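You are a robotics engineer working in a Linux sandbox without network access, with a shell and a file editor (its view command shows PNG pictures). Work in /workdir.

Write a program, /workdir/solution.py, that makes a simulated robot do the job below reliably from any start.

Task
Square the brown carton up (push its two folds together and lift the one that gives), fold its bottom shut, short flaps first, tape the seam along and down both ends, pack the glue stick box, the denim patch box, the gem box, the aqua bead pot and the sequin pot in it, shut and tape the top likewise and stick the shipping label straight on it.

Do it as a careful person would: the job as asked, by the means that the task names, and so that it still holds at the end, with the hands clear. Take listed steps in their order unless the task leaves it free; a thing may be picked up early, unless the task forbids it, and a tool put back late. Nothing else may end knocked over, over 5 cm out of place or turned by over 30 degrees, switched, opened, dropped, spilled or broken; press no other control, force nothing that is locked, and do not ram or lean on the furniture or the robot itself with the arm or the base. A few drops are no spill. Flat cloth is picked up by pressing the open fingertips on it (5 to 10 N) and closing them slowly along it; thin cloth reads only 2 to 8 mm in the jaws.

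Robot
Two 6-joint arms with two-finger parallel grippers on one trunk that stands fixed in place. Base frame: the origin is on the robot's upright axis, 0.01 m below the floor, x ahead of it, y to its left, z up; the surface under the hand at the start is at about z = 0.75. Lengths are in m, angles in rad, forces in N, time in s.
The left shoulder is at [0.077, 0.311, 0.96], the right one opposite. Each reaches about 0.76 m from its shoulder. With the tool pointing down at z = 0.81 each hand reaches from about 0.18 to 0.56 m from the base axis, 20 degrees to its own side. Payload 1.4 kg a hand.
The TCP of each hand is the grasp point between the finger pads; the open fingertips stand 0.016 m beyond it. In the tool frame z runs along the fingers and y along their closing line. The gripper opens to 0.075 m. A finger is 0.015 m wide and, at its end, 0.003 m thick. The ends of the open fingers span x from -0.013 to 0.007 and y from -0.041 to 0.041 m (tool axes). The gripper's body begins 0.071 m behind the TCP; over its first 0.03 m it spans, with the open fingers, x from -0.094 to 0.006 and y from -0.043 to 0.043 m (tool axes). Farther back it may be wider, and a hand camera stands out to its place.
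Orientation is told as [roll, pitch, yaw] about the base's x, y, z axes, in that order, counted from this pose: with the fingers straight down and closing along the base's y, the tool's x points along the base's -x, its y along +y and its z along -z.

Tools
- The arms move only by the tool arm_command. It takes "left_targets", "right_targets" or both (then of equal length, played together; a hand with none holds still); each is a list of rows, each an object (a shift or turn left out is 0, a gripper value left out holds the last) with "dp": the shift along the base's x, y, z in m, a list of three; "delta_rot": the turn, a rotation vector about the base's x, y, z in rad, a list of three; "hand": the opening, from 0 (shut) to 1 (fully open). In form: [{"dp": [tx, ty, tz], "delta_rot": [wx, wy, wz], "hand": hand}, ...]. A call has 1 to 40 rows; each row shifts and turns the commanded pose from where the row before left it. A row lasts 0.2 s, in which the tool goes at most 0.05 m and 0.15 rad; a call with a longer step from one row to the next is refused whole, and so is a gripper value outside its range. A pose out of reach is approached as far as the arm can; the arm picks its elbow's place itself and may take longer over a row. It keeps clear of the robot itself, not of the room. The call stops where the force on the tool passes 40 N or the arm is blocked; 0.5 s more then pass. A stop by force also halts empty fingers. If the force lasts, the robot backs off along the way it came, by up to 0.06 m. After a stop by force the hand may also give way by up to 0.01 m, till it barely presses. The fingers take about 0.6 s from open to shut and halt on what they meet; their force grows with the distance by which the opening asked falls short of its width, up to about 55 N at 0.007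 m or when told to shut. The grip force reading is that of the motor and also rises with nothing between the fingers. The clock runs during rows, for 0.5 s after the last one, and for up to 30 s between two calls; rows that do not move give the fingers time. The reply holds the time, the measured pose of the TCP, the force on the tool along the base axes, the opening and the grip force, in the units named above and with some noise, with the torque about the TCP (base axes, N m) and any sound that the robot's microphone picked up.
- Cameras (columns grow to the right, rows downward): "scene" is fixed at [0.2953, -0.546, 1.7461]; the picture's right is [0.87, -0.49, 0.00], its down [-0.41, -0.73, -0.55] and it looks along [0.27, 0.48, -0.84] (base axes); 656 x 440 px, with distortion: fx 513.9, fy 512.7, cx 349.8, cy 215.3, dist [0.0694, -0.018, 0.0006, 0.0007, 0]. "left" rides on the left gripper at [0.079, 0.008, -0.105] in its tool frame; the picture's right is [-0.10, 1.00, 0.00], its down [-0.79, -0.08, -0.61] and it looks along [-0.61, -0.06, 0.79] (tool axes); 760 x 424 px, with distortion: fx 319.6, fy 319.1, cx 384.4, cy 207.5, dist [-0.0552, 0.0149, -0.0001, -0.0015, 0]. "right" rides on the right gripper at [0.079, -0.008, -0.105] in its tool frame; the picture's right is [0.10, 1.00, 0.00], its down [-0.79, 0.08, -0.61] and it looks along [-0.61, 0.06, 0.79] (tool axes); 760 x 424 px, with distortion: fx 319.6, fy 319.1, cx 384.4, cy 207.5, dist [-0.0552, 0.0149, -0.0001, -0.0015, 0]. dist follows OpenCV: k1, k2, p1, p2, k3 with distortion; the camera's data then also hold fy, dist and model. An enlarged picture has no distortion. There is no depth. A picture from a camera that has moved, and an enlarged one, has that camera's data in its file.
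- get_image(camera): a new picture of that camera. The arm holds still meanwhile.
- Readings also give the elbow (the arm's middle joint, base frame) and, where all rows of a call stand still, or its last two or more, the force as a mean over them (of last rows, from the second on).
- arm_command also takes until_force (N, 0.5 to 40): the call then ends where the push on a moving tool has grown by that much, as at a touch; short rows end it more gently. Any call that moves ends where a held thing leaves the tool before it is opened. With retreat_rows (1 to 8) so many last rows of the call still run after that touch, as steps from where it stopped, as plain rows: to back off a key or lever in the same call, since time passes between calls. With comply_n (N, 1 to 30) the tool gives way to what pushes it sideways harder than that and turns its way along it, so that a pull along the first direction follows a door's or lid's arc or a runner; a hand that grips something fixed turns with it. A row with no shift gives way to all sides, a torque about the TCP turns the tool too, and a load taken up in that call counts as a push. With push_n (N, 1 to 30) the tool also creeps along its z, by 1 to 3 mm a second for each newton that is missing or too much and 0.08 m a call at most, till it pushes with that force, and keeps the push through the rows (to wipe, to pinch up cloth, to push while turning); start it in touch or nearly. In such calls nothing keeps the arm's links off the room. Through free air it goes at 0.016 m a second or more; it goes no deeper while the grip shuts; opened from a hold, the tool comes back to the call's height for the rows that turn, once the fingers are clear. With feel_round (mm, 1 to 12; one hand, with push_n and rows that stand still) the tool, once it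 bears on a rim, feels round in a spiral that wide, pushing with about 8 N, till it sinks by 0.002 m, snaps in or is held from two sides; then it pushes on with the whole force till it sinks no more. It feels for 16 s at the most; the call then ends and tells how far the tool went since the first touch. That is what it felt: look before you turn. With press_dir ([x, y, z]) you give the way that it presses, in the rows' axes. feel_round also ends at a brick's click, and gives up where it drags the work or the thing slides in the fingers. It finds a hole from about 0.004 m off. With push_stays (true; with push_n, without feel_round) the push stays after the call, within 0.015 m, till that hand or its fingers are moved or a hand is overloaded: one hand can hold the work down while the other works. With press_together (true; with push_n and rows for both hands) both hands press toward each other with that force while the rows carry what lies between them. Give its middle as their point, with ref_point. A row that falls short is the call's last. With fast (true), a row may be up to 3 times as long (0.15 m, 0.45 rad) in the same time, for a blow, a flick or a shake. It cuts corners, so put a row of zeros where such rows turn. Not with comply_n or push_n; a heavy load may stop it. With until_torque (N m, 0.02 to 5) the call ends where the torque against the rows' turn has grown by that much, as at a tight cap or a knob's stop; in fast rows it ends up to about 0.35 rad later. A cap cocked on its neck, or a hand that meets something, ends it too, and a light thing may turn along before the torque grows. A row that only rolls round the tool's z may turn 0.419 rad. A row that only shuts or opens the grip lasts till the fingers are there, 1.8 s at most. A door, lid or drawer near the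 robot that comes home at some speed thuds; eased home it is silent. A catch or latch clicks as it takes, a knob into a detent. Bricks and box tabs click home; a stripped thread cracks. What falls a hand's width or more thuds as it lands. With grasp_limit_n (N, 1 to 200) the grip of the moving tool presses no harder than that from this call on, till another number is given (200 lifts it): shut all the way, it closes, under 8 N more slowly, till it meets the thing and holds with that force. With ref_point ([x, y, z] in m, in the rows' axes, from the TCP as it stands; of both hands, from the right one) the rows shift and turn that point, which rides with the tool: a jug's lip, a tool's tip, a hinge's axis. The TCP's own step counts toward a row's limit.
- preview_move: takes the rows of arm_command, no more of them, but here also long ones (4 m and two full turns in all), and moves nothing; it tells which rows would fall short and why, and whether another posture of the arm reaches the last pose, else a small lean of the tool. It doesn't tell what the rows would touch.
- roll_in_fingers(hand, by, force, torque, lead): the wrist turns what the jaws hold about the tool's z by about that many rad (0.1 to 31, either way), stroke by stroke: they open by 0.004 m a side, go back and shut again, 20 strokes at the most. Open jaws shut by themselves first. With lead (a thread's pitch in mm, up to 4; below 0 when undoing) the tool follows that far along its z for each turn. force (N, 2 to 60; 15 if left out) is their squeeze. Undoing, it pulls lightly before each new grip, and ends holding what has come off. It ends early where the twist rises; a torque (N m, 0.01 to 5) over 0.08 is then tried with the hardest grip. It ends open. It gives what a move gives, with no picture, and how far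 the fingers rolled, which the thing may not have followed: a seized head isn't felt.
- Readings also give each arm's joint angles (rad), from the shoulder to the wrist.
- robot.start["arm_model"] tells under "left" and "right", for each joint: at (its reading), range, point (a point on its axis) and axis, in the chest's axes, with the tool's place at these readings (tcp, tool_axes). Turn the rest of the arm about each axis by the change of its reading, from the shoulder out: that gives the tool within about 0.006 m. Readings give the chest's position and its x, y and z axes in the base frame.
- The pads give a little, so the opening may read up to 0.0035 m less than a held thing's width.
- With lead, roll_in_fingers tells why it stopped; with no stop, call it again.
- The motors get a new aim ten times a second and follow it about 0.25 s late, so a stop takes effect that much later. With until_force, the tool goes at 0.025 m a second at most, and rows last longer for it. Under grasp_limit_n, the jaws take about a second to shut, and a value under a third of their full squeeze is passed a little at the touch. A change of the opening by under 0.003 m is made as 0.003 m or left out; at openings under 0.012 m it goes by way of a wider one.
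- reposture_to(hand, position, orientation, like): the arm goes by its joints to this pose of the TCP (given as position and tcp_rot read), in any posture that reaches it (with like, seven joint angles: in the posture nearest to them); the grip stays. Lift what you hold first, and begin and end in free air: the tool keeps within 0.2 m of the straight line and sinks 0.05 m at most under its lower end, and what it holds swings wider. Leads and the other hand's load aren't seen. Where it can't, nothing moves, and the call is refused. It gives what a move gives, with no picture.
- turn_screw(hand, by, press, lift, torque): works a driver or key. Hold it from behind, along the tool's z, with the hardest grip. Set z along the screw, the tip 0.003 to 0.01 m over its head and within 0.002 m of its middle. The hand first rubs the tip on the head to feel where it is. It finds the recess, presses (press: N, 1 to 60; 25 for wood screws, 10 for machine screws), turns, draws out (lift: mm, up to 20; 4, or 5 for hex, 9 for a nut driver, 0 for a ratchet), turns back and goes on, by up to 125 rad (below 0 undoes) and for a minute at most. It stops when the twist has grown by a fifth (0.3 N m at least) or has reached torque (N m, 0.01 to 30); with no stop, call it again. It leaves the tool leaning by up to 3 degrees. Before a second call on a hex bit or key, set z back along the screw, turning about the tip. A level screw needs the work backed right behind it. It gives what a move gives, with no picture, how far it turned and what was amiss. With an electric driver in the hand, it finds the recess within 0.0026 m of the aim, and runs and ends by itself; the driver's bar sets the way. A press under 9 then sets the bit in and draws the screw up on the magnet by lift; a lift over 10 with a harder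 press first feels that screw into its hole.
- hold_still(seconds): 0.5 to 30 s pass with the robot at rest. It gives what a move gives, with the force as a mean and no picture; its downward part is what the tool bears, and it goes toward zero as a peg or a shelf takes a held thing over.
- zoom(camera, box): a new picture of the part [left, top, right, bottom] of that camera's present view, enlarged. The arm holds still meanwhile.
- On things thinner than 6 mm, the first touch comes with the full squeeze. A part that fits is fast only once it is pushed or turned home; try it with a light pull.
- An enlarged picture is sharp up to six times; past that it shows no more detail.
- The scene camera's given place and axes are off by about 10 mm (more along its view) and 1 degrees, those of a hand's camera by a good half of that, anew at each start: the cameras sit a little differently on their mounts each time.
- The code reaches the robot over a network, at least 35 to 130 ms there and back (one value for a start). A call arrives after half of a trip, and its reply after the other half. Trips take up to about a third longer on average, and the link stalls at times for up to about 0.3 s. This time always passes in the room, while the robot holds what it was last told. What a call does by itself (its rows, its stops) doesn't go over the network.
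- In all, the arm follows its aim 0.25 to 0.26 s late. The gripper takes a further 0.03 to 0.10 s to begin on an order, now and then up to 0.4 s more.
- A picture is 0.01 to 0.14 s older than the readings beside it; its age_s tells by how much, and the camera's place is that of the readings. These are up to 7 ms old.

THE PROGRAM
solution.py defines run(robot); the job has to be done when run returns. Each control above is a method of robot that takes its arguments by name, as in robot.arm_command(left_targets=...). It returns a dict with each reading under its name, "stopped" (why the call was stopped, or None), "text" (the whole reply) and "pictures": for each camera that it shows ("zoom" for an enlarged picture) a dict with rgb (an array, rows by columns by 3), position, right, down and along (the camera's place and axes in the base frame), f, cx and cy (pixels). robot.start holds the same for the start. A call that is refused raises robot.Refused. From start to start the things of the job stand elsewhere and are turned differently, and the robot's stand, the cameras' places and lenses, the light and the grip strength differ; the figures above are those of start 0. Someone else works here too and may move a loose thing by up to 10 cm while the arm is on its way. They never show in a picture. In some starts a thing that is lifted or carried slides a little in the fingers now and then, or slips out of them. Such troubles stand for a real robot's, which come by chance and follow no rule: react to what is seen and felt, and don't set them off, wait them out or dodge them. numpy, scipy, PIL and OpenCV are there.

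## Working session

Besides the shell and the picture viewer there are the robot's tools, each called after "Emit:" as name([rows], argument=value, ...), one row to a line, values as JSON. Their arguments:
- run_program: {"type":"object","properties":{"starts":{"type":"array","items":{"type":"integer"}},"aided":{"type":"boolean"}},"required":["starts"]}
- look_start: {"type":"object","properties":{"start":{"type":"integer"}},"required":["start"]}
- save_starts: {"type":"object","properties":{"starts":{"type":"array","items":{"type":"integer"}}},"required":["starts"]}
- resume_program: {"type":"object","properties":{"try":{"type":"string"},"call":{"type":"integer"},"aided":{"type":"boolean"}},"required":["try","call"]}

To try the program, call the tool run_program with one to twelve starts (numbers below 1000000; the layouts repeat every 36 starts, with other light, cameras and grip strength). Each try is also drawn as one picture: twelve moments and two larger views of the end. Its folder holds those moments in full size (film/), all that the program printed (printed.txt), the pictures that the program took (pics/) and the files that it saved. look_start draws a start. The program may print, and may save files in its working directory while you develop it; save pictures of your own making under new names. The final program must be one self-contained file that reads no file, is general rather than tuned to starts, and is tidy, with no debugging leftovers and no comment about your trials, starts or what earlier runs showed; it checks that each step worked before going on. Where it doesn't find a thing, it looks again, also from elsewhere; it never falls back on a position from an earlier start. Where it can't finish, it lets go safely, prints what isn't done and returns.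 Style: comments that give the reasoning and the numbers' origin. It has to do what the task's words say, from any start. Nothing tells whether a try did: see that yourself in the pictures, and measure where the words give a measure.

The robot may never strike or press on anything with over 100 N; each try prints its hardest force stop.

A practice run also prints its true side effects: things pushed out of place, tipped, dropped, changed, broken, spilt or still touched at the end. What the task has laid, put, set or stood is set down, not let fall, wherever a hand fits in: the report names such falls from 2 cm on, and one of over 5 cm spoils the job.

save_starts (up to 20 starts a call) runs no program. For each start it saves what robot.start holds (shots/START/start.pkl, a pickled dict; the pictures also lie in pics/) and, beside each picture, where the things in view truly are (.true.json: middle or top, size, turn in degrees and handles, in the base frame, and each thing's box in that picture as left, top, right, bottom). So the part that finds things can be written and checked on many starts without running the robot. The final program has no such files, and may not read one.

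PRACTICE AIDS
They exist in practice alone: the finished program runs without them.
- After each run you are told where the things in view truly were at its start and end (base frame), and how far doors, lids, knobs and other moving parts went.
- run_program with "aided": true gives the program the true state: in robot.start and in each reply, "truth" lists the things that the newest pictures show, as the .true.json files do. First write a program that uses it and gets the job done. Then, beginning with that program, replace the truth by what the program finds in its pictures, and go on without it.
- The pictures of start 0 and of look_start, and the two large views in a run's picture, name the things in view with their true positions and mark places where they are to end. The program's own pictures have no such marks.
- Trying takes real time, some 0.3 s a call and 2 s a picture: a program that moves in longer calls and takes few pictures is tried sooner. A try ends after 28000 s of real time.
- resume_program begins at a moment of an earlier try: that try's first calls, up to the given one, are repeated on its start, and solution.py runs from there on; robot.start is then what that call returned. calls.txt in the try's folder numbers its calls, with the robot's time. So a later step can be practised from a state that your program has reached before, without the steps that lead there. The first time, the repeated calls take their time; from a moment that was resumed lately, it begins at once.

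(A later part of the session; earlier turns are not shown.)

```bash
cd /workdir && cat dev/k3_plan.py dev/k4_things.py dev/k5_bench.py
```

```text
# ----------------------------------------------------------------------------
# Keeping clear: the arms as balls, everything else as boxes
# ----------------------------------------------------------------------------
TIP = vec(0.001, 0, 0.016)  # middle of the shut fingertips, tool axes
# x, y, z and radius in mm, measured in pictures of one hand taken by the other.
FINGER_BALLS = np.array([[1, 1, 12, 4], [0, 2, 0, 6], [-11, 1, -2, 5], [-1, 3, -16, 7], [-24, 2, -16, 6],
                         [-4, 7, -33, 11], [-22, 5, -32, 9], [-41, 4, -34, 9], [-62, 6, -46, 9],
                         [-8, 12, -56, 16], [-44, 12, -56, 16], [-80, 12, -57, 16]]) / 1000
HAND_BALLS = np.array([[-18, 26, -76, 18], [-18, -26, -76, 18], [-70, 26, -76, 18], [-70, -26, -76, 18],
                       [-44, 0, -100, 32], [-44, 0, -132, 32], [-44, 0, -166, 36],
                       [83, 0, -123, 29], [45, 0, -120, 12], [12, 0, -115, 12]]) / 1000
LINK_BALLS = [np.array([[0, 0, 140, 50], [0, 0, 205, 50], [0, 0, 264, 62]]) / 1000,
              np.array([[-45, 0, 60, 42], [-32, 0, 115, 40], [-19, 0, 170, 40], [-9, 0, 212, 42]]) / 1000,
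              np.array([[0, 0, 0, 48], [-35, 0, 38, 32], [-62, 0, 74, 44]]) / 1000]
AT_TIP = 6  # so many of the first balls make up the fingertips


class Boxes:
    """Oriented boxes: a stack of poses with their half sizes."""

    def __init__(self, pose=Pose(np.zeros((0, 3))), half=np.zeros((0, 3))):
        self.pose = Pose(np.reshape(pose.p, (-1, 3)), np.reshape(pose.R, (-1, 3, 3)))
        self.half = np.reshape(half, (-1, 3))

    @classmethod
    def spanning(cls, *ranges):
        """From (x0, x1, y0, y1, z0, z1) for each box."""
        ranges = np.reshape(ranges, (-1, 3, 2))
        return cls(Pose(ranges.mean(-1)), np.ptp(ranges, axis=-1) / 2)

    def __add__(self, other):
        pose = Pose(np.vstack([self.pose.p, other.pose.p]), np.vstack([self.pose.R, other.pose.R]))
        return Boxes(pose, np.vstack([self.half, other.half]))

    def __getitem__(self, index):
        return Boxes(self.pose[index], self.half[index])

    def at(self, pose):
        return Boxes(pose @ self.pose, self.half)

    def distance(self, points):
        flat = np.reshape(points, (-1, 3)).T
        nearest = np.full(flat.shape[1], 1.0)
        for centre, turn, half in zip(self.pose.p, self.pose.R, self.half):
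            out = np.abs(turn.T @ flat - (centre @ turn)[:, None]) - half[:, None]
            nearest = np.minimum(nearest, np.sqrt((np.maximum(out, 0) ** 2).sum(0)) + np.minimum(out.max(0), 0))
        return nearest.reshape(np.shape(points)[:-1])

    def corners(self):
        return self.pose[:, None] @ (self.half[:, None] * vec(*grid(*[(-1, 1)] * 3)))

    def balls(self, size=0.02):
        """Balls that fill the boxes, for things that a hand carries."""
        found = []
        for pose, half in zip(self.pose, self.half):
            radius = np.clip(half.min(), 0.005, size)
            inner = np.maximum(half - radius, 0)
            points = vec(*grid(*[np.linspace(-h, h, int(np.ceil(h / size - 0.2)) + 1) for h in inner]))
            found.append(np.c_[pose @ (points - points.mean(0)), np.full(len(points), radius)])
        return np.vstack(found)


HOPELESS = 40.0  # score of a stroke that is out of reach or would collide
NO_BALLS = np.zeros((0, 4))
# The stand and the two arms' bases, as preview_move outlines them.
ROBOT_BODY = Boxes.spanning((-0.2, 0.16, -0.42, 0.42, 0.3, 0.85),
                            (0.01, 0.11, 0.25, 0.35, 0.85, 1.0), (0.01, 0.11, -0.35, -0.25, 0.85, 1.0))


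def arm_balls(side, q, opening, load=NO_BALLS):
    """Centres (..., n, 3) and radii of the balls of an arm: fingertips first, then hand, links and load."""
    frames = link_frames(side, q[..., None, :])
    fingers = np.repeat(FINGER_BALLS + (0, opening / 2, 0, 0), 2, 0)
    fingers[1::2, 1] *= -1
    parts = list(zip([frames[3]] + frames[2::-1] + [frames[3]],
                     [np.vstack([fingers, HAND_BALLS])] + LINK_BALLS[::-1] + [load]))
    return (np.concatenate([frame @ balls[:, :3] for frame, balls in parts], -2),
            np.concatenate([balls[:, 3] for _, balls in parts]))


class Space:
    """What one arm has to keep clear of.

    `avoid` is never to be touched. `work` may be touched by the fingertips and the load, and come the
    closer to the hand the nearer it is to the tips. `arm` holds the balls of the other arm.
    """

    def __init__(self, side, avoid, work=Boxes(), arm=NO_BALLS, opening=0.0, load=NO_BALLS):
        self.side, self.avoid, self.work, self.arm = side, avoid, work, arm
        self.opening, self.load = opening, load

    def spare(self, q):
        """By how much (m) each posture is clearer than it needs to be."""
        centres, radii = arm_balls(self.side, q, self.opening, self.load)
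        spare = ((self.avoid + ROBOT_BODY).distance(centres) - radii).min(-1) - 0.012
        own = slice(AT_TIP, len(radii) - len(self.load))
        from_tip = length(centres[..., own, :] - centres[..., :2, :].mean(-2, keepdims=True)) - self.opening / 2
        need = np.clip(0.15 * (from_tip - 0.06), -0.005, 0.012)
        spare = np.minimum(spare, (self.work.distance(centres[..., own, :]) - radii[own] - need).min(-1))
        if len(self.arm):
            squared = dot(centres, centres)[..., None] + dot(self.arm[:, :3], self.arm[:, :3]) - 2 * centres @ self.arm[:, :3].T
            between = np.sqrt(np.abs(squared)) - radii[:, None] - self.arm[:, 3]
            spare = np.minimum(spare, between.min((-1, -2)) - 0.016)
        return spare

    def route(self, start, goal, upright=False):
        """A clear way between two poses as a list of poses. `upright` keeps the load from tilting on the way."""
        rng = np.random.default_rng(0)
        ends = np.clip(arm_posture(self.side, stacked([start, goal]))[0], JOINT_LOW, JOINT_HIGH)
        at_ends = np.minimum(self.spare(ends) - 0.002, 0.006)
        shares = np.linspace(0, 1, 9)[1:, None]
        vias = np.array([ends[0] * (1 - s) + ends[1] * s for s in (1 / 3, 2 / 3)])
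        raised = stacked([start, goal])[None].shifted(vec(0, 0, [0.03, 0.06, 0.1, 0.15, 0.2])[:, None])
        tries = np.concatenate([vias[None], arm_posture(self.side, raised)[0]])
        for attempt in range(16):
            tries = np.clip(tries, np.minimum(JOINT_LOW + (0.1, 0.1, 0.5, 0.1, 0.1, 0.1), ends.min(0)),
                            np.maximum(JOINT_HIGH - 0.1, ends.max(0)))
            knots = np.concatenate([np.broadcast_to(ends[:1], (len(tries), 1, 6)), tries,
                                    np.broadcast_to(ends[1:], (len(tries), 1, 6))], 1)
            q = (knots[:, :-1, None] * (1 - shares) + knots[:, 1:, None] * shares).reshape(len(tries), -1, 6)
            poses = tool_pose(self.side, q)
            need = np.minimum(np.minimum(at_ends[0] + 0.15 * length(poses.p - start.p),
                                         at_ends[1] + 0.15 * length(poses.p - goal.p)), 0.012)
            short = np.maximum(need - self.spare(q), 0)
            # The rows give poses, not joints, so the way must not need a second posture for any of them.
            short += 0.05 * (np.abs(arm_posture(self.side, poses)[0] - q).max(-1) > 0.01)
            if upright:
                up = apply(poses.R, start.R[2])[..., 2]
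                short += 0.1 * np.maximum(np.arccos(np.clip(up, -1, 1)) - 0.5, 0)
            score = 300 * (short.max(1) + short.mean(1)) + length(np.diff(knots, axis=1) * (2, 2, 1.5, 1, 1, 0.4)).sum(1)
            pick = score.argmin()
            if short[pick].max() < 0.002 and attempt != 1:
                break
            spread = rng.choice([0.05, 0.15, 0.4], (60, 1, 1))
            noise = rng.normal(size=(60, 2, 6)) * 0.7 + rng.normal(size=(60, 1, 6)) * 0.7
            tries = np.concatenate([tries[pick:pick + 1], tries[pick] + spread * noise])
        if short[pick].max() > 0.014:
            raise Failed(f"the {self.side} hand has no clear way to {np.round(goal.p, 3)}")
        return list(poses[pick][:-1]) + [goal]


def best_stroke(spaces, strokes, cost):
    """Index and score of the best among strokes, a (candidates, steps) stack of TCP poses, with a space per step.

    To its `cost` is added: 0 if it is well within reach and clear, about 1 where it only just is, more beyond.
    """
    bound = np.broadcast_to(cost, len(strokes)).astype(float)
    room = np.full(len(strokes), np.inf)
    for step in range(len(spaces)):
        alive = np.flatnonzero((room > 0) & (bound < HOPELESS))
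        room[alive] = np.minimum(room[alive], margin(spaces[0].side, strokes[alive, step]))
    bound += np.where(room > 0, (np.maximum(0.25 - room, 0) / 0.16) ** 3, HOPELESS)
    order, best = np.argsort(bound), (0, HOPELESS)
    steps = list(range(len(spaces)))
    for first in range(0, len(order), 150):
        batch = order[first:first + 150]
        if bound[batch[0]] >= best[1]:
            break
        score = bound[batch]
        for step in list(steps):
            space = spaces[step]
            spare = space.spare(arm_posture(space.side, strokes[batch, step])[0])
            score = np.maximum(score, bound[batch] + (np.maximum(0.008 - spare, 0) / 0.012) ** 3)
            keep = score < best[1]
            batch, score = batch[keep], score[keep]
            if keep.mean() < 0.5:  # the step that rules out most is tried first from now on
                steps.insert(0, steps.pop(steps.index(step)))
            if not len(batch):
                break
        else:
            best = batch[score.argmin()], score.min()
    return best


def tilt(R):
    return np.arccos(np.clip(-R[..., 2, 2], -1, 1))


def overhang(R, toward, up=EZ):
    """By what angle the shut fingers lean out over their tip in a direction. One of their edges slopes by 42 degrees."""
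    edges = apply(R[..., None, :, :], [[0, 0.13, -1], [0, -0.13, -1], [-0.9, 0.13, -1], [-0.9, -0.13, -1]])
    return np.arctan2(dot(edges, toward), dot(edges, up)).max(-1)


# The ways to hold the hand among which a step chooses.
ATTITUDES = down(*grid(np.arange(-165, 181, 15) * DEG, np.arange(-40, 101, 10) * DEG, np.arange(-70, 71, 10) * DEG))


# ----------------------------------------------------------------------------
# The things of the job (sizes in m, as measured in the pictures)
# ----------------------------------------------------------------------------
CARD = 0.0037  # thickness of the board
LONG, SHORT = 0.24, 0.17  # inner lengths of the walls
FLAP = 0.085
HINGE = vec(0.0505, 0.0468, 0.0505, 0.0468)  # from the walls' middle; the short flaps fold in under the long
FRONT_WALL, RIGHT_WALL, BACK_WALL, LEFT_WALL = range(4)
BOTTOM, TOP = 0, 1


class Carton:
    """Four walls that shear as a parallelogram, with a flap at each end of each.

    The frame sits in the middle of the front wall's inner face, which is the wall that the flat carton
    lies on: x points to the top end, y to the left wall and z into the carton. `corner` is the angle
    between front and left wall. `flaps[end][wall]` is 0 in line with the wall and pi/2 when shut.
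    """

    def __init__(self, pose, corner=2 * DEG, flaps=np.zeros((2, 4))):
        self.pose, self.corner, self.flaps = pose, corner, np.array(flaps, float)

    def changed(self, pose=None, corner=None, flaps=()):
        other = Carton(self.pose if pose is None else pose, self.corner if corner is None else corner, self.flaps)
        for which, angle in dict(flaps).items():
            other.flaps[which] = angle
        return other

    def squared(self):
        square = self.changed(corner=np.pi / 2)
        return square.changed(self.pose.shifted(self.middle.p - square.middle.p))

    def walls(self):
        """Frames like the carton's own, in the middle of each wall's inner face."""
        side = SHORT * vec(0, -np.cos(self.corner), np.sin(self.corner))
        middles = [ZERO, (side - LONG * EY) / 2, side, (side + LONG * EY) / 2]
        return self.pose @ Pose(middles, rot(-EX, vec(0, self.corner, np.pi, np.pi + self.corner)))

    def flap_frames(self):
        """Frames [end][wall] in the middle of each crease: x along the flap, z out of its inner face."""
        end = vec(-1, 1)[:, None]
        turn = rot(EZ, vec(np.pi, 0)[:, None]) @ rot(-EY, self.flaps)
        return self.walls() @ Pose(vec(end * HINGE, 0, -CARD / 2), turn)

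    def boxes(self):
        """The four walls, the four bottom flaps and the four top flaps."""
        widths = vec(LONG, SHORT, LONG, SHORT) / 2
        walls = Boxes(self.walls() @ Pose(-CARD / 2 * EZ), vec(HINGE, widths, CARD / 2))
        flaps = Boxes(self.flap_frames() @ Pose(FLAP / 2 * EX), np.tile(vec(FLAP / 2, widths - 0.003, CARD / 2), (2, 1)))
        return walls + flaps

    @property
    def middle(self):
        """The carton's axes, at its centre."""
        return Pose(self.walls().p.mean(0), self.pose.R)


# The tape gun's frame lies on the table under the roll's hub, x along the handle toward the roller.
GUN_SHAPE = Boxes.spanning((-0.189, -0.05, -0.04, -0.014, 0.008, 0.05), (-0.054, 0.054, -0.04, 0.04, 0, 0.058),
                           (-0.04, 0.04, -0.054, 0.054, 0, 0.058), (0.04, 0.119, -0.07, -0.01, 0, 0.058))
FEEDER_SHAPE = Boxes.spanning((-0.06, 0.06, -0.059, 0.059, 0, 0.076), (-0.085, -0.06, -0.04, 0.04, 0.072, 0.076))
BOARD_SHAPE = Boxes.spanning((-0.15, 0.15, -0.095, 0.095, 0, 0.008))
GUN, FEEDER, BOARD = "tape gun", "label feeder", "board"
ITEM_SIZES = {"glue stick box": (0.11, 0.042, 0.024), "denim patch box": (0.1, 0.052, 0.022),
              "gem box": (0.07, 0.046, 0.026), "aqua bead pot": (0.048, 0.048, 0.038), "sequin pot": (0.048, 0.048, 0.038)}
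SHAPES = {GUN: GUN_SHAPE, FEEDER: FEEDER_SHAPE, BOARD: BOARD_SHAPE,
          **{name: Boxes.spanning((-x / 2, x / 2, -y / 2, y / 2, 0, z)) for name, (x, y, z) in ITEM_SIZES.items()}}


# ----------------------------------------------------------------------------
# The bench: what is known about the table, and moves that respect it
# ----------------------------------------------------------------------------
REST = {side: Pose((0.27, -MIRROR[side] * 0.46, 1.02), down(0, 15 * DEG)) for side in SIDES}


class Bench:
    def __init__(self, robot):
        self.robot, self.arms = robot, Arms(robot)
        self.table, self.carton = None, None
        self.places = {}  # pose of each thing in SHAPES that stands on the table
        self.clutter = Boxes()
        self.load = {side: NO_BALLS for side in SIDES}

    def slab(self):
        return Boxes.spanning((0.15, 1.2, -1, 1, self.table - 0.1, self.table))

    def things(self, names):
        return sum((SHAPES[name].at(self.places[name]) for name in names if name in self.places), Boxes())

    def balls(self, side, pose=None, opening=None):
        q = arm_posture(side, self.arms.aim[side] if pose is None else pose)[0]
        return np.column_stack(arm_balls(side, q, self.arms.width[side] if opening is None else opening, self.load[side]))

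    def weigh(self, options, openings, work=None, touched=(), alone=False):
        """Score and plan: the best stroke for each hand in `options` (strokes and their costs), the hands keeping clear of each other.

        `work` lists the carton's boxes step by step. With `alone`, the other hand will be out of the way.
        """
        steps = range(next(iter(options.values()))[0].shape[1])
        work = [boxes + self.slab() + self.things(touched) for boxes in work or [self.carton.boxes()] * len(steps)]
        avoid = self.clutter + self.things(set(self.places) - set(touched))

        def best(side, others):
            spaces = [Space(side, avoid, work[k], others[k], openings[side], self.load[side]) for k in steps]
            index, score = best_stroke(spaces, *options[side])
            return options[side][0][index], score

        plans = []
        for first in options:
            second = OTHER[first]
            stroke, score = best(first, [NO_BALLS if alone or second in options else self.balls(second)] * len(steps))
            plans.append((score, {first: stroke}))
            if second in options:
                answer, more = best(second, [self.balls(first, pose, openings[first]) for pose in stroke])
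                plans[-1] = score + more, {first: stroke, second: answer}
        return min(plans, key=lambda scored: scored[0])

    def decide(self, what, plans):
        score, plan = min(plans, key=lambda scored: scored[0])
        if score >= HOPELESS:
            raise Failed(f"there is no way to {what}")
        return plan

    def choose(self, what, options, openings, work=None, touched=()):
        return self.decide(what, [self.weigh(options, openings, work, touched)])

    def weigh_hands(self, strokes, cost, opening, work=None, touched=()):
        """Scored plans for work that either hand may do by itself."""
        return [self.weigh({side: (strokes, cost)}, {side: opening}, work, touched, True) for side in SIDES]

    def travel(self, goals, widths=None, upright=False):
        """Bring the hands to their goals through free air, one after the other."""
        avoid = self.clutter + self.things(self.places) + self.slab() + self.carton.boxes()
        for side, goal in goals.items():
            width = (widths or {}).get(side, self.arms.width[side])
            space = Space(side, avoid, Boxes(), self.balls(OTHER[side]), max(width, self.arms.width[side]), self.load[side])
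            for _ in range(2):
                stopped = self.arms.move({side: space.route(self.arms.aim[side], goal, upright)}, {side: width})
                if not stopped and length(self.arms.pose(side).p - goal.p) < 0.01:
                    break
                self.arms.anchor(side)
            if stopped:
                raise Failed(f"the {side} hand was stopped on its way: {stopped}")

    def rest(self, *sides):
        self.travel({side: REST[side] for side in sides or SIDES})

    def wait(self, seconds):
        for part in np.diff(np.linspace(0, seconds, int(seconds // 30) + 2)):
            self.arms.reply = self.robot.hold_still(seconds=float(part))


def step_of(plan, index):
    return {side: stroke[index] for side, stroke in plan.items()}
```

```bash
cd /workdir && cat dev/k7_carton.py dev/k8_tape.py dev/devlib.py dev/tp.py
```

```text
# ----------------------------------------------------------------------------
# Turning the carton and folding its flaps
# ----------------------------------------------------------------------------
PINCH_FORCE = 7.0
FLAP_OPENING, FLAP_GRIP = 0.035, 25.0


def carton_way(bench, goal):
    """Poses of the carton's middle from where it is to `goal`, just clear of the table, and its boxes at each.

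    The first and the last pose come twice, for the hands to come and to go.
    """
    start = bench.carton.middle
    shape = bench.carton.boxes().at(start.inv())

    def afloat(pose, gap):
        return pose.shifted((bench.table + gap - shape.at(pose).corners()[..., 2].min()) * EZ)

    way = stacked([start] * 2 + [afloat(start.toward(goal, s), 0.016) for s in np.linspace(0, 1, 5)] + [afloat(goal, 0)] * 2)
    return way, [shape.at(pose) for pose in way]


def flap_carries(bench, goals, end):
    carton = bench.carton
    wall, across, slant, face = grid(range(4), np.linspace(-1, 1, 5), np.arange(-60, 61, 10) * DEG, (-1, 1))
    grips = Pose(vec(FLAP - 0.022, across * np.where(wall % 2, 0.05, 0.08), 0), rot(EZ, slant) @ axes(-EX, face[:, None] * EY))
    grips = carton.middle.inv() @ carton.flap_frames()[end][wall] @ grips
    plans = []
    for goal, cost in goals:
        way, boxes = carton_way(bench, goal)
        off = vec(np.r_[0.05, np.zeros(len(way) - 2), 0.05] * (1 if end == TOP else -1), 0, 0)
        plans += bench.weigh_hands(way @ grips[:, None].shifted(off), cost + 0.5 * slant**2 + 0.2 * across**2, FLAP_OPENING, boxes)
    return plans


def carry_by_flap(bench, goals, end):
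    """Take one of the open flaps at `end` in the jaws and set the carton's middle at the best of the `goals`."""
    arms, carton = bench.arms, bench.carton
    plan = bench.decide("carry the carton", flap_carries(bench, goals, end))
    side, = plan
    bench.rest(OTHER[side])
    bench.travel(step_of(plan, 0), {side: FLAP_OPENING})
    arms.move(step_of(plan, 1), speed=0.06)
    arms.stay({side: 0}, rows=1, grasp_limit_n=FLAP_GRIP)
    arms.move({side: plan[side][2:-1]}, speed=0.1)
    arms.stay({side: FLAP_OPENING}, rows=1)
    arms.move(step_of(plan, -1), speed=0.1)
    bench.carton = carton.changed(plan[side][-2] @ plan[side][1].inv() @ carton.pose)


def plan_roll(bench, wall, place, turn):
    """Scored plan for rolling the upturned carton onto a long `wall`, to end at `place`, turned about the vertical by `turn`."""
    carton, start = bench.carton, bench.carton.middle
    way_round = 1 if wall == BACK_WALL else -1
    shape, axis = carton.boxes().at(start.inv()), start.R[:, 1] * way_round
    edge, hinge = vec(HINGE[0] + FLAP, 0, way_round * (SHORT / 2 + CARD)), vec(-0.022, 0, -way_round * 0.06)
    end = Pose((*place, bench.table + SHORT / 2 + CARD), rot(EZ, turn) @ rot(axis, np.pi / 2) @ start.R)
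    # Held there, it hangs tipped by about 60 degrees, which is well past the dead point of 45.
    landing = end.turned(np.outer(vec(-30, -15, 0) * DEG, rot(EZ, turn) @ axis), end @ edge)
    hanging = start.turned(60 * DEG * axis, start @ hinge)
    hanging = hanging.shifted((bench.table + 0.025 - (hanging @ edge)[2]) * EZ)
    way = stacked([start, start, hanging, landing[0].shifted(0.025 * EZ), *landing, end])
    gaps = np.r_[0.035, np.zeros(len(way) - 2), 0.035]
    turned = rot(EZ, turn * (np.arange(len(way)) > 2) * vec(0, 0.5, 1)[:, None, None]) @ ATTITUDES[:, None]
    turned = turned.reshape(-1, len(way), 3, 3)
    options, inward = {}, {}
    for side in SIDES:
        out = -MIRROR[side] * np.sign(start.R[1, 1])
        inward[side] = -out * way.R[..., 1]
        tips = Pose(way @ (hinge + out * vec(0, LONG / 2 + CARD + gaps, 0)), turned)
        options[side] = tips @ Pose(-TIP), 3 * (1 - dot(turned[..., 2], inward[side]).min(-1))
    score, plan = bench.weigh(options, dict.fromkeys(SIDES, 0), [shape.at(pose) for pose in way])
    return score, (plan, way, inward)


def roll_over(bench, plans):
    """Two shut fingertips on the short walls make a hinge, by which the carton is rolled over its lower edge."""
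    arms, carton = bench.arms, bench.carton
    plan, way, inward = bench.decide("turn the carton over", plans)
    bench.travel(step_of(plan, 0), dict.fromkeys(SIDES, 0))
    arms.settle(*SIDES, tolerance=0.004, tries=2)
    arms.move(step_of(plan, 1), speed=0.04)
    for k in range(1, len(way) - 1):
        arms.move(step_of(plan, k), speed=0.05, push={side: PINCH_FORCE * inward[side][k] for side in SIDES})
    arms.stay(push=dict.fromkeys(SIDES, ZERO), rows=3)
    arms.move(step_of(plan, -1), speed=0.06)
    bench.carton = carton.changed(way[-1] @ carton.middle.inv() @ carton.pose)


def two_tip_strokes(frames):
    """Ways for two open fingertips to follow a flap's outer face through its `frames`, and their costs."""
    first, last, twist, untwist, face = grid(np.arange(-60, 21, 10) * DEG, np.arange(0, 61, 10) * DEG,
                                             *[np.arange(-30, 31, 10) * DEG] * 2, (0, np.pi))
    share = np.linspace(0, 1, len(frames))
    lean, twist = [a[:, None] + (b - a)[:, None] * share for a, b in ((first, last), (twist, untwist))]
    tips = Pose(vec(0.069 - 0.03 * np.abs(twist), 0, -CARD / 2), rot(EZ, twist) @ rot(EY, lean) @ rot(EZ, face)[:, None])
    # Leaning more than 45 degrees away from the camera, the fingers would lie on their sloping edges.
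    on_edge = np.maximum(lean * np.cos(face)[:, None] - 35 * DEG, 0)[:, -1] / (10 * DEG)
    return frames @ tips @ Pose(-TIP), (1 - np.cos(lean) + 3 * twist**2).mean(-1) + on_edge**2


def one_tip_strokes(frames):
    """The same for shut fingertips, which may come from any side."""
    follow = frames[-1].turn_to(frames) * vec(0, 0.3)[:, None, None, None]
    turned = (rot(follow) @ ATTITUDES[:, None]).reshape(-1, len(frames), 3, 3)
    strokes = Pose(frames @ (0.062, 0, -CARD / 2), turned) @ Pose(-TIP)
    return strokes, 1 - dot(turned[..., 2], frames.R[..., 2]).mean(-1)


def plan_fold(bench, end, walls, angle, strokes, opening):
    carton = bench.carton.squared()
    flaps = dict(zip(SIDES, sorted(walls, key=lambda wall: -carton.walls().p[wall, 1])))
    states = [carton.changed(flaps={(end, wall): carton.flaps[end, wall] * (1 - share) + angle * share - back for wall in walls})
              for share, back in [(0, 22 * DEG * np.sign(angle))] + [(share, 0) for share in np.linspace(0, 1, 7)]]
    pushed_face = Pose(R=rot(EX, np.pi * (angle < 0)))
    frames = {side: stacked([state.flap_frames()[end, flaps[side]] for state in states]) @ pushed_face for side in SIDES}
    boxes = [state.boxes() for state in states[1:2] + states[1:]]
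    return bench.weigh({side: strokes(frames[side]) for side in SIDES}, dict.fromkeys(SIDES, opening), boxes), frames


def fold_pair(bench, end, walls, angle, strokes, opening, hold):
    """Fold two opposite flaps at once, so that the two pushes cancel and the carton stays where it is."""
    arms = bench.arms
    scored, frames = plan_fold(bench, end, walls, angle, strokes, opening)
    plan = bench.decide("fold the flaps", [scored])
    bench.travel(step_of(plan, 0), dict.fromkeys(SIDES, opening))
    for k, force in enumerate((0, 2, 3, 4, 4.5, 5, 6), 1):
        arms.move(step_of(plan, k), speed=0.06, push={side: force * frames[side].R[k, :, 2] for side in SIDES})
    bench.wait(hold)
    arms.move({side: plan[side][-2:0:-1] for side in SIDES}, speed=0.1, push=dict.fromkeys(SIDES, ZERO))
    bench.carton = bench.carton.squared().changed(flaps={(end, wall): 0.72 * angle for wall in walls})


# ----------------------------------------------------------------------------
# The tape gun
# ----------------------------------------------------------------------------
ROLLER, ROLLER_RADIUS = vec(0.106, -0.057, 0.029), 0.0125
GUN_WEIGHT, GUN_CENTRE = 3.7, vec(-0.01, -0.012, 0.025)
HANDLE_OPENING = 0.05
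CARRY_GRIP = Pose((-0.09, -0.027, 0.024), down(0, 25 * DEG))
TAPING_GRIP = Pose((-0.08, -0.027, 0.024), down(np.pi, 0))


def take_gun(bench, grip):
    arms, at = bench.arms, bench.places[GUN] @ grip
    bench.travel({RIGHT: at @ Pose(-0.06 * EZ)}, {RIGHT: HANDLE_OPENING})
    arms.move({RIGHT: at}, speed=0.06)
    arms.settle(RIGHT, tolerance=0.003, tries=2)
    arms.stay({RIGHT: 0}, rows=1, grasp_limit_n=200)
    del bench.places[GUN]
    bench.held = grip.inv()
    arms.burden[RIGHT], bench.load[RIGHT] = (GUN_WEIGHT, bench.held @ GUN_CENTRE), GUN_SHAPE.at(bench.held).balls()
    arms.move({RIGHT: at.shifted(0.04 * EZ)}, speed=0.06)


def put_gun(bench, place):
    arms, at = bench.arms, place @ bench.held.inv()
    bench.travel({RIGHT: at.shifted(0.04 * EZ)})
    arms.move({RIGHT: at}, speed=0.05)
    arms.burden[RIGHT], bench.load[RIGHT], bench.places[GUN] = (0.0, ZERO), NO_BALLS, place
    arms.stay(push={RIGHT: ZERO}, rows=2)
    arms.stay({RIGHT: HANDLE_OPENING}, rows=1)
    arms.move({RIGHT: at @ Pose(-0.06 * EZ)}, speed=0.1)


def lid_frame(carton):
    """The middle of the standing carton's upper face: x along the seam to the left, z up."""
    along = carton.pose.R[:, 1] * np.sign(carton.pose.R[1, 1])
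    return Pose(carton.middle.p + (HINGE[0] + CARD / 2) * EZ, axes(EZ, along))


def gun_on_lid(x, z, lean):
    return Pose(vec(x, 0, z), rot(-EY, lean) @ axes(EY, -EZ)) @ Pose(-ROLLER)


# ---- dev harness ----
import pickle, time, json, traceback
np.set_printoptions(precision=3, suppress=True, linewidth=220)
CACHED = True
_LOG = open('log.txt', 'w')
def log(*a):
    print(*a, file=_LOG); _LOG.flush()
_SKIP = ('left_', 'right_', 'chest', 't:', 'left joints allow', 'right joints allow', 'taken', 'stops so far')
class Spy:
    saved = None
    def __init__(self, robot, n0=0):
        self._r = robot; self.start = robot.start; self.Refused = robot.Refused; self.n = n0
        self._c = None; self.wall = 2; self.truth = {}; self.arms = None; self.hist = []; self.seen = set(); self.state_fn = None; self.states = {}
        self._note(robot.start)
    def _note(self, r):
        self.seen = set()
        for t in r.get('truth') or []:
            self.truth[t['name']] = t; self.seen.add(t['name'])
    def carton(self):
        T = self.truth
        s = ''
        if 'brown carton' in self.seen:
            c = T['brown carton']; s = f"C{c['centre']} y{c['yaw']:.0f} t{c['tilt']}"
        elif 'brown carton inside' in self.seen:
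            c = T['brown carton inside']; s = f"I{c['top']} y{c['yaw']:.0f}"
        wall = None
        for k in sorted(self.seen):
            if 'now' in T[k]:
                if k.endswith('wall'): wall = 180 - T[k]['now'] if 'back' in k else T[k]['now']
                elif abs(T[k]['now']) > 2.9: s += ' ' + ''.join(w[0] for w in k.split()[2:4]) + f"={T[k]['now']:.0f}"
        if wall is not None: s += f' W={wall:.1f}'; self.wall = wall
        return s
    def __getattr__(self, name):
        f = getattr(self._r, name)
        def g(**k):
            if self.state_fn: self.states[self.n] = self.state_fn()
            r = f(**k); self.n += 1; self._note(r)
            rec = {a: b for a, b in r.items() if a != 'pictures'}; rec['n'] = self.n; rec['call'] = name
            if self.arms:
                rec['aim'] = {s: (p.p, p.R) for s, p in self.arms.aim.items()}; rec['sent'] = {s: (p.p, p.R) for s, p in self.arms.sent.items()}
                rec['push'] = dict(self.arms.push); rec['wanted'] = dict(self.arms.wanted); rec['going'] = dict(self.arms.going); rec['trim'] = dict(self.arms.trim); rec['offset'] = dict(self.arms.offset); rec['width'] = dict(self.arms.width); rec['point'] = dict(self.arms.point); rec['burden'] = dict(self.arms.burden)
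            self.hist.append(rec)
            s = f"#{self.n} {name[:4]}"
            if name in ('get_image', 'zoom'):
                c = self.carton()
                if c == self._c or not c: return r
                s += ' ' + k['camera'] + ' ' + c; self._c = c
            if 'left_position' in r:
                s += f" t={r['t']}"
                for side in SIDES:
                    if side + '_targets' in k or k.get('hand') == side or name == 'hold_still':
                        P = read_pose(r, side)
                        if self.arms:
                            keep = self.arms.reply; self.arms.reply = r; P = self.arms.pose(side); self.arms.reply = keep
                        s += f" | {side[0].upper()}{P.p}"
                        if self.arms:
                            A = self.arms.aim[side]
                            s += f" e{np.round((P.p - A.p) * 1000).astype(int)} r{np.round(rotvec(P.R @ A.R.T) / DEG).astype(int)}"
                        s += f" F{np.round(r.get(side + '_mean force', r[side + '_ft_force'])).astype(int)} w{r[side + '_gripper_width'] * 1000:.1f}"
                c = self.carton()
                if c != getattr(self, '_c', None): s += ' ' + c
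                self._c = c
            ex = [l for l in r['text'].split('\n') if not l.startswith(_SKIP) and 'times; it has' not in l]
            if ex: s += '  !! ' + ' / '.join(ex)
            log(s)
            return r
        return g
    def save(self):
        if self.state_fn: self.states[self.n] = self.state_fn()
        pickle.dump(self.hist, open('hist.pkl', 'wb')); pickle.dump(self.states, open('states.pkl', 'wb'))

def true_flat(robot):
    """frame: x toward top flaps, y to left; origin at left fold, on the table"""
    c = robot.truth['brown carton inside']
    return planar(*c['top'][:2], robot.table, (c['yaw'] + 90) * DEG) @ Pose((0.0448, 0.12, 0))
WALLN = ('front', 'right', 'back', 'left')
def true_carton(robot, guess=None):
    T = robot.truth
    if guess is None: guess = Carton(true_flat(robot) @ Pose((0, -0.12, CARD)))
    def make(x): return Carton(Pose(guess.pose.p + x[:3], rot(x[3:6]) @ guess.pose.R), guess.corner + x[6], flaps)
    flaps = guess.flaps.copy()
    for e, en in enumerate(('bottom', 'top')):
        for w, wn in enumerate(WALLN):
            if f'brown carton {wn} {en} flap' in robot.seen: flaps[e, w] = T[f'brown carton {wn} {en} flap']['now'] * DEG
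    names = ['brown carton'] + [f'brown carton {w} wall' for w in WALLN[1:]] + [f'brown carton {w} {e} flap' for e in ('bottom', 'top') for w in WALLN]
    def f(x):
        c = make(x); p = c.boxes().pose.p
        r = [p[i] - T[n]['centre'] for i, n in enumerate(names) if n in robot.seen]
        if 'brown carton inside' in robot.seen: r.append(c.pose @ (-0.0448, 0, 0.085) - T['brown carton inside']['top'])
        return np.r_[np.ravel(r), x * 0.002]
    o = least_squares(f, np.zeros(7))
    if np.abs(o.fun).max() > 0.003: log('true_carton residual', np.abs(o.fun).max())
    return make(o.x)
def true_gun(robot):
    t = robot.truth['red tape gun']
    return planar(*t['handles'][0][:2], robot.table, t['yaw'] * DEG) @ Pose((0.1235, 0.027, 0))
OFFSETS = {28: {'left': [1.51, 0.02, 0.05, -2.63, 1.3, -3.61], 'right': [-0.57, 0.18, 0.1, -0.55, 1.24, 2.26]}, 35: {'left': [-0.66, 0.1, 0.13, 3.26, 0.83, 0.87], 'right': [-0.1, -0.04, 0.42, 0.59, -3.59, -0.52]}}
def peek(robot, at, size=0.3):
    """zoom the scene camera on a place"""
    c = SCENE0 or robot.start['pictures']['scene']
    d = np.asarray(at) - c['position']; z = d @ c['along']
    u, v = c['cx'] + c['f'] * (d @ c['right']) / z, c['cy'] + c['f'] * (d @ c['down']) / z
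    h = c['f'] * size / z
    return robot.zoom(camera='scene', box=[int(max(0, u - h)), int(max(0, v - h * .67)), int(min(656, u + h)), int(min(440, v + h * .67))])

def run(robot):
    t0 = time.time()
    spy = Spy(robot, RESUME_N)
    arms = Arms(spy) if 'left_position' in spy.start else None
    if RESUME:
        h = pickle.loads(RESUME)
        spy.start = {**h['reply'], **spy.start}
        spy.truth = {**h['truth'], **spy.truth}
        arms = Arms(spy)
        arms.aim = {s: Pose(*a) for s, a in h['aim'].items()}
        arms.sent = {s: Pose(*a) for s, a in h['sent'].items()}; arms.going = h['going']; arms.push = h['push']; arms.wanted = h['wanted']; arms.trim = h['trim']; arms.offset = h['offset']; arms.width = h['width']; arms.point = h.get('point', arms.point); arms.burden = h.get('burden', arms.burden)
        if h['reply'].get('stopped'): [arms.resync(s) for s in SIDES]
        spy.saved = h.get('state')
    spy.arms = arms
    spy.truth = {**KNOWN, **spy.truth}
    if 'shipping label' in KNOWN: spy.table = TABLE
    if START in OFFSETS and not RESUME and CACHED:
        arms.offset = {s: np.array(OFFSETS[START][s]) * DEG for s in SIDES}; [arms.resync(s) for s in SIDES]
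    try:
        experiment(spy, arms)
    except Exception:
        log(traceback.format_exc()); print([l.strip()[:150] for l in traceback.format_exc().split('\n') if l.strip() and '^^' not in l and 'File' not in l][2:][-4:])
    spy.save()
    log('real time', round(time.time() - t0))

def describe(R):
    return f"z{np.round(R[:,2],2)} cam{np.round(R[:,0],2)}"
CAM = {LEFT: (vec(0.079, 0.008, -0.105), axes(vec(-0.61, -0.06, 0.79), vec(-0.1, 1, 0))), RIGHT: (vec(0.079, -0.008, -0.105), axes(vec(-0.61, 0.06, 0.79), vec(0.1, 1, 0)))}
def hand_peek(robot, A, side, at, size=0.08):
    d = (A.pose(side) @ Pose(*CAM[side])).inv() @ at
    u, v, h = 380 + 320 * d[0] / d[2], 212 + 320 * d[1] / d[2], 320 * size / abs(d[2])
    u, v = np.clip(u, 20, 740), np.clip(v, 20, 404)
    return robot.zoom(camera=side, box=[int(max(0, u - h)), int(max(0, v - h * .56)), int(min(760, u + h)), int(min(424, v + h * .56))])

ISDRY = 'DRY' in globals()
def plain(o):
    if type(o).__name__ in ('Pose', 'Boxes', 'Carton', 'Mount', 'Lens'): return ('OBJ', type(o).__name__, plain(vars(o)))
    if isinstance(o, dict): return {k: plain(v) for k, v in o.items()}
    if isinstance(o, (list, tuple)): return type(o)(plain(v) for v in o)
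    if isinstance(o, np.ndarray): return np.array(o)
    return o
def unplain(o):
    if isinstance(o, tuple) and len(o) == 3 and isinstance(o[0], str) and o[0] == 'OBJ':
        x = object.__new__(globals()[o[1]]); vars(x).update(unplain(o[2])); return x
    if isinstance(o, dict): return {k: unplain(v) for k, v in o.items()}
    if isinstance(o, (list, tuple)): return type(o)(unplain(v) for v in o)
    return o
def true_place(robot, name):
    T = robot.truth; z = robot.table
    if name == GUN: return true_gun(robot)
    if name == FEEDER: t = KNOWN['shipping label']; return planar(*t['centre'][:2], z, (t['yaw'] + 90) * DEG) @ Pose((0.027, 0, 0))
    if name == BOARD:
        if 'order board' in T: t = T['order board']; return planar(*t['centre'][:2], z, (t['yaw'] + 90) * DEG)
        return planar(*np.mean([KNOWN[n]['centre'][:2] for n in ('denim patch box', 'gem box') if n in KNOWN], 0), z, (KNOWN['glue stick box']['yaw'] + 90) * DEG)
    t = T[name]; return planar(*t['centre'][:2], t['foot_top_z'][0], t['yaw'] * DEG)
class DevBench(Bench):
    def __init__(self, robot, arms):
        Bench.__init__(self, robot); self.arms = arms
        if getattr(robot, 'saved', None): vars(self).update(unplain(robot.saved))
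        else:
            self.table = robot.table
            self.places = {n: true_place(robot, n) for n in SHAPES if n in robot.truth or n in (FEEDER, BOARD) or (n == GUN and 'red tape gun' in robot.truth)}
            x = KNOWN['shipping label']['centre'][0]
            self.clutter = Boxes.spanning((x + 0.04, x + 0.3, -0.2, 0.3, self.table, self.table + 0.27))
            self.carton = true_carton(robot)
        robot.state_fn = lambda: plain({k: v for k, v in vars(self).items() if k not in ('robot', 'arms', 'eyes')})
    def decide(self, what, plans):
        log('>', what, 'scores', sorted(round(float(p[0]), 2) for p in plans)[:3])
        plan = Bench.decide(self, what, plans)
        for side, s in (plan if isinstance(plan, dict) else plan[0]).items(): log('>    ', side, 'margin', margin(side, s).min().round(2), describe(s.R[0]), '->', describe(s.R[-1]))
        return plan
    def see_carton(self, size=0.28):
        if ISDRY: return
        peek(self.robot, self.carton.middle.p, size)
        was = self.carton; self.carton = true_carton(self.robot, was); d = was.middle.inv() @ self.carton.middle
        log('  carton', self.carton.middle.p, 'moved', np.round(1000 * (self.carton.middle.p - was.middle.p)), np.round(was.middle.turn_to(self.carton.middle) / DEG), 'corner', round(self.carton.corner / DEG, 1), np.round(self.carton.flaps / DEG).astype(int).tolist())
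def standing(x, y, yaw, up):
    """middle pose; yaw = heading of the long side's normal"""
    return Pose((x, y, 0), rot(EZ, yaw) @ rot(EY, np.pi / 2 if up == BOTTOM else -np.pi / 2))
H=LONG/2+CARD; r=ROLLER_RADIUS; E=H+r
def setup(robot,A):
    b=DevBench(robot,A)
    lid=lid_frame(b.carton)
    grip=Pose((-0.005,0.008,-0.005))@TAPING_GRIP
    A.point[RIGHT]=grip.inv()@ROLLER
    def go(x,z,lean,fx=0,fz=0,speed=0.03,y=0):
        s=A.move({RIGHT:lid@gun_on_lid(x,z,lean*DEG).shifted(y*EY)@grip},speed=speed,push={RIGHT:lid.R@(fx,0,fz)})
        g=lid.inv()@A.pose(RIGHT)@grip.inv(); log('>  cmd',round(x*1000),round(z*1000),lean,fx,fz,'roller',np.round(1000*(g@ROLLER)),'axis',np.round(g.R[[0,2],2]/DEG),'lean',round(np.arctan2(g.R[0,0],-g.R[2,0])/DEG),A.reply.get('heard'),robot.carton()[:40]) if not ISDRY else 0
        return g@ROLLER
    return b,lid,go
def look_from(b,side,at,eye,size=0.1):
    az,el,d,roll=grid(np.arange(-180,180,15)*DEG,np.arange(0,80,10)*DEG,(0.2,0.25,0.3,0.36),np.arange(0,360,20)*DEG)
    u=vec(np.cos(az)*np.cos(el),np.sin(az)*np.cos(el),np.sin(el))
    cam=Pose(at+u*d[:,None],axes(-u,np.cross(-u,EZ))@rot(EZ,roll)@rot(EX,-0.3))
    st=(cam@Pose(*CAM[side]).inv())[:,None]
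    p=b.choose('look',{side:(st,8*(1-dot(u,unit(eye)))+d)},{side:0.075},[b.carton.boxes()])
    b.travel(step_of(p,0),{side:0.075})
def pin_plan(b,lid,gunposes):
    x,y,a=grid((-0.1,-0.05,0,0.05,0.08,0.11),(-0.07,0.07),range(len(ATTITUDES)))
    st=Pose(lid@vec(x[:,None],y[:,None],[0.04]+[0]*len(gunposes)),ATTITUDES[a][:,None])@Pose(-TIP)
    return b.weigh({RIGHT:(stacked([gunposes[0]]+list(gunposes))[None],0),LEFT:(st,0.5*tilt(ATTITUDES)[a]**2)},{LEFT:0,RIGHT:0.022})
```

Emit:
resume_program(try="048_start28", call=300, aided=true)

```text
start 28: the program ran to its end; ended at 796 s after 12 calls; force stops 0; side effects: none; picture: runs/049_start28/film.png
truly, at the start (base frame, m): brown carton middle [0.493, 0.022, 0.75], turned -91.0 degrees; glue stick box middle [0.617, 0.331, 0.768], turned -80.0 degrees; brown carton inside top [0.449, 0.023, 0.836], turned -91.0 degrees; denim patch box middle [0.538, 0.317, 0.767], turned -80.0 degrees; gem box middle [0.458, 0.303, 0.769], turned -80.0 degrees; aqua bead pot middle [0.373, 0.334, 0.775], turned -80.0 degrees; sequin pot middle [0.389, 0.245, 0.775], turned -80.0 degrees; shipping label middle [0.673, -0.267, 0.823], turned -87.0 degrees; brown carton back bottom flap middle [0.396, -0.145, 0.76], turned to 0.0 degrees (shut 90.0, open 0.0); brown carton front bottom flap middle [0.4, 0.024, 0.75], turned to 0.0 degrees (shut 90.0, open 0.0); brown carton right bottom flap middle [0.399, -0.181, 0.753], turned to -0.0 degrees (shut 90.0, open 0.0); brown carton left bottom flap middle [0.404, 0.059, 0.757], turned to 0.0 degrees (shut 90.0, open 0.0); brown carton back wall middle [0.49, -0.147, 0.76], turned to 178.0 degrees (shut 90.0, open 0.0); brown carton right wall middle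 [0.489, -0.183, 0.753], turned to 2.0 degrees (shut 90.0, open 0.0); brown carton left wall middle [0.494, 0.057, 0.757], turned to 2.0 degrees (shut 90.0, open 0.0); brown carton back top flap middle [0.583, -0.15, 0.76], turned to 0.0 degrees (shut 90.0, open 0.0)
truly, at the end (base frame, m): brown carton middle [0.482, 0.03, 0.8], turned -50.0 degrees; glue stick box middle [0.617, 0.332, 0.768], turned -80.0 degrees; brown carton inside top [0.415, -0.025, 0.756], turned -50.0 degrees; denim patch box middle [0.539, 0.325, 0.767], turned -82.0 degrees; gem box middle [0.458, 0.304, 0.769], turned -80.0 degrees; aqua bead pot middle [0.373, 0.335, 0.775], turned -80.0 degrees; sequin pot middle [0.389, 0.246, 0.775], turned -80.0 degrees; shipping label middle [0.673, -0.267, 0.823], turned -87.0 degrees; brown carton left top flap middle [0.337, 0.069, 0.89], turned to 1.3 degrees (shut 90.0, open 0.0); brown carton back top flap middle [0.347, -0.078, 0.894], turned to 1.1 degrees (shut 90.0, open 0.0); brown carton left wall middle [0.336, 0.07, 0.8], turned to 90.8 degrees (shut 90.0, open 0.0); brown carton front top flap middle [0.482, 0.03, 0.894], turned to 0.2 degrees (shut 90.0, open 0.0); brown carton left bottom flap middle [0.363, 0.036, 0.754], turned to 89.8 degrees (shut 90.0, open 0.0); brown carton back wall middle [0.346, -0.079, 0.8], turned to 89.2 degrees (shut 90.0, open 0.0); brown carton back bottom flap middle [0.38, -0.051, 0.75], turned to 90.1 degrees (shut 90.0, open 0.0); brown carton front bottom flap middle [0.449, 0.003, 0.75], turned to 90.0 degrees (shut 90.0, open 0.0)
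truly, parts that move: brown carton back bottom flap turns from 90 (shut) to 0 (open) degrees: 0 at the start, 0 to 90.2 on the way, 90.1 at the end; brown carton front bottom flap turns from 90 (shut) to 0 (open) degrees: 0 at the start, 0 to 90.1 on the way, 90 at the end; brown carton right bottom flap turns from 90 (shut) to 0 (open) degrees: -0 at the start, -0 to -0 on the way, -0 at the end; brown carton left bottom flap turns from 90 (shut) to 0 (open) degrees: 0 at the start, 0 to 89.9 on the way, 89.8 at the end; brown carton back wall turns from 90 (shut) to 0 (open) degrees: 178 at the start, 89.2 to 178 on the way, 89.2 at the end; brown carton right wall turns from 90 (shut) to 0 (open) degrees: 2 at the start, 2 to 90.8 on the way, 90.8 at the end; brown carton left wall turns from 90 (shut) to 0 (open) degrees: 2 at the start, 2 to 90.8 on the way, 90.8 at the end; brown carton back top flap turns from 90 (shut) to 0 (open) degrees: 0 at the start, 0 to 2.4 on the way, 1.1 at the end
['fold_pair(b,TOP,(1,3),-25*DEG,one_tip_strokes,0,30); b.rest(); b.see_carton()', 'bench.travel(step_of(plan, 0), dict.fromkeys(SIDES, opening))', 'raise Failed(f"the {side} hand was stopped on its way: {stopped}")', '<run_path>.Failed: the left hand was stopped on its way: out of reach']
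```

```bash
cd /workdir && dev/L "" 3 520
```

```text
runs/049_start28
> [0.187 -0.369 0.988]
> carry the carton scores [0.06, 0.11, 40.0]
> right margin 0.45 z[0.15 0.31 -0.94] cam[-0.47 -0.81 -0.34] -> z[0.26 0.22 -0.94] cam[-0.76 -0.56 -0.34]
#301 | L[0.268 0.46 1.019] e[-2 0 -1] r[0 0 0] F[6 3 3] w35.0 C[0.454, 0.036, 0.8] y-29 t90 W=90.8
#302 | R[0.302 0.018 0.958] e[-3 -1 -2] r[-1 1 0] F[2 1 3] w35.0 C[0.454, 0.036, 0.8] y-29 t90 bb=90 fb=90 lb=90 W=90.8
#303 | R[0.302 0.019 0.908] e[-3 0 -2] r[0 0 0] F[1 0 4] w35.0
#304 | R[0.304 0.018 0.906] e[-1 0 -4] r[-1 0 0] F[0 0 3] w3.0 C[0.449, 0.04, 0.8] y-28 t90 bb=90 fb=90 lb=90 W=90.8
#305 | R[0.343 0.064 0.905] e[-3 -1 -5] r[0 1 1] F[1 -2 3] w3.0 C[0.482, 0.03, 0.801] y-50 t90 bb=90 fb=90 lb=90 W=90.8
#306 | R[0.343 0.064 0.906] e[-3 -1 -4] r[0 1 1] F[0 0 0] w35.0 C[0.482, 0.03, 0.8] y-50 t90 bb=90 fb=90 lb=90 W=90.8
#307 | R[0.345 0.065 0.953] e[-1 0 -7] r[0 0 0] F[-6 -10 -4] w35.0
 carton [0.414 -0.024 0.801] moved [-6. 6. 0.] [-0. -0. 2.] corner 90.9 [[90, 90, 90, 90], [0, 1, 1, 1]]
> fold the flaps scores [1.45]
> left margin 0.23 z[0.17 0.3 -0.94] cam[-0.47 -0.81 -0.34] -> z[0.17 0.3 -0.94] cam[-0.47 -0.81 -0.34]
> right margin 0.77 z[0.84 0.22 -0.5 ] cam[-0.48 -0.13 -0.87] -> z[0.84 0.22 -0.5 ] cam[-0.48 -0.13 -0.87]
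#309 | L[0.373 0.198 0.961] e[22 152 42] r[0 23 -56] F[-9 6 -3] w0.0 !! left hand out of reach, approached as far as the arm can: row 10 (row 10: the arm would meet the other arm; short by 0.029 m and 0.07 rad)
#310 repo t=794.3 | L[0.373 0.184 0.956] e[0 1 0] r[0 0 1] F[-1 0 -1] w0.0
#311 | L[0.374 0.197 0.96 ] e[23 152 41] r[0 23 -55] F[0 2 0] w0.0 !! left hand out of reach, approached as far as the arm can: row 1 (row 1: the arm would meet the other arm; short by 0.039 m and 0.122 rad)
#312 repo t=796.0 | L[0.373 0.184 0.956] e[0 1 0] r[0 0 0] F[0 0 0] w0.0
Traceback (most recent call last):
 File "solution.py", line 1020, in run
 experiment(spy, arms)
 ~~~~~~~~~~^^^^^^^^^^^
 File "solution.py", line 1107, in experiment
 fold_pair(b,TOP,(1,3),-25*DEG,one_tip_strokes,0,30); b.rest(); b.see_carton()
 ~~~~~~~~~^^^^^^^^^^^^^^^^^^^^^^^^^^^^^^^^^^^^^^^^^^
 File "solution.py", line 839, in fold_pair
 bench.travel(step_of(plan, 0), dict.fromkeys(SIDES, opening))
 ~~~~~~~~~~~~^^^^^^^^^^^^^^^^^^^^^^^^^^^^^^^^^^^^^^^^^^^^^^^^^
 File "solution.py", line 700, in travel
 raise Failed(f"the {side} hand was stopped on its way: {stopped}")
<run_path>.Failed: the left hand was stopped on its way: out of reach
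real time 22
```

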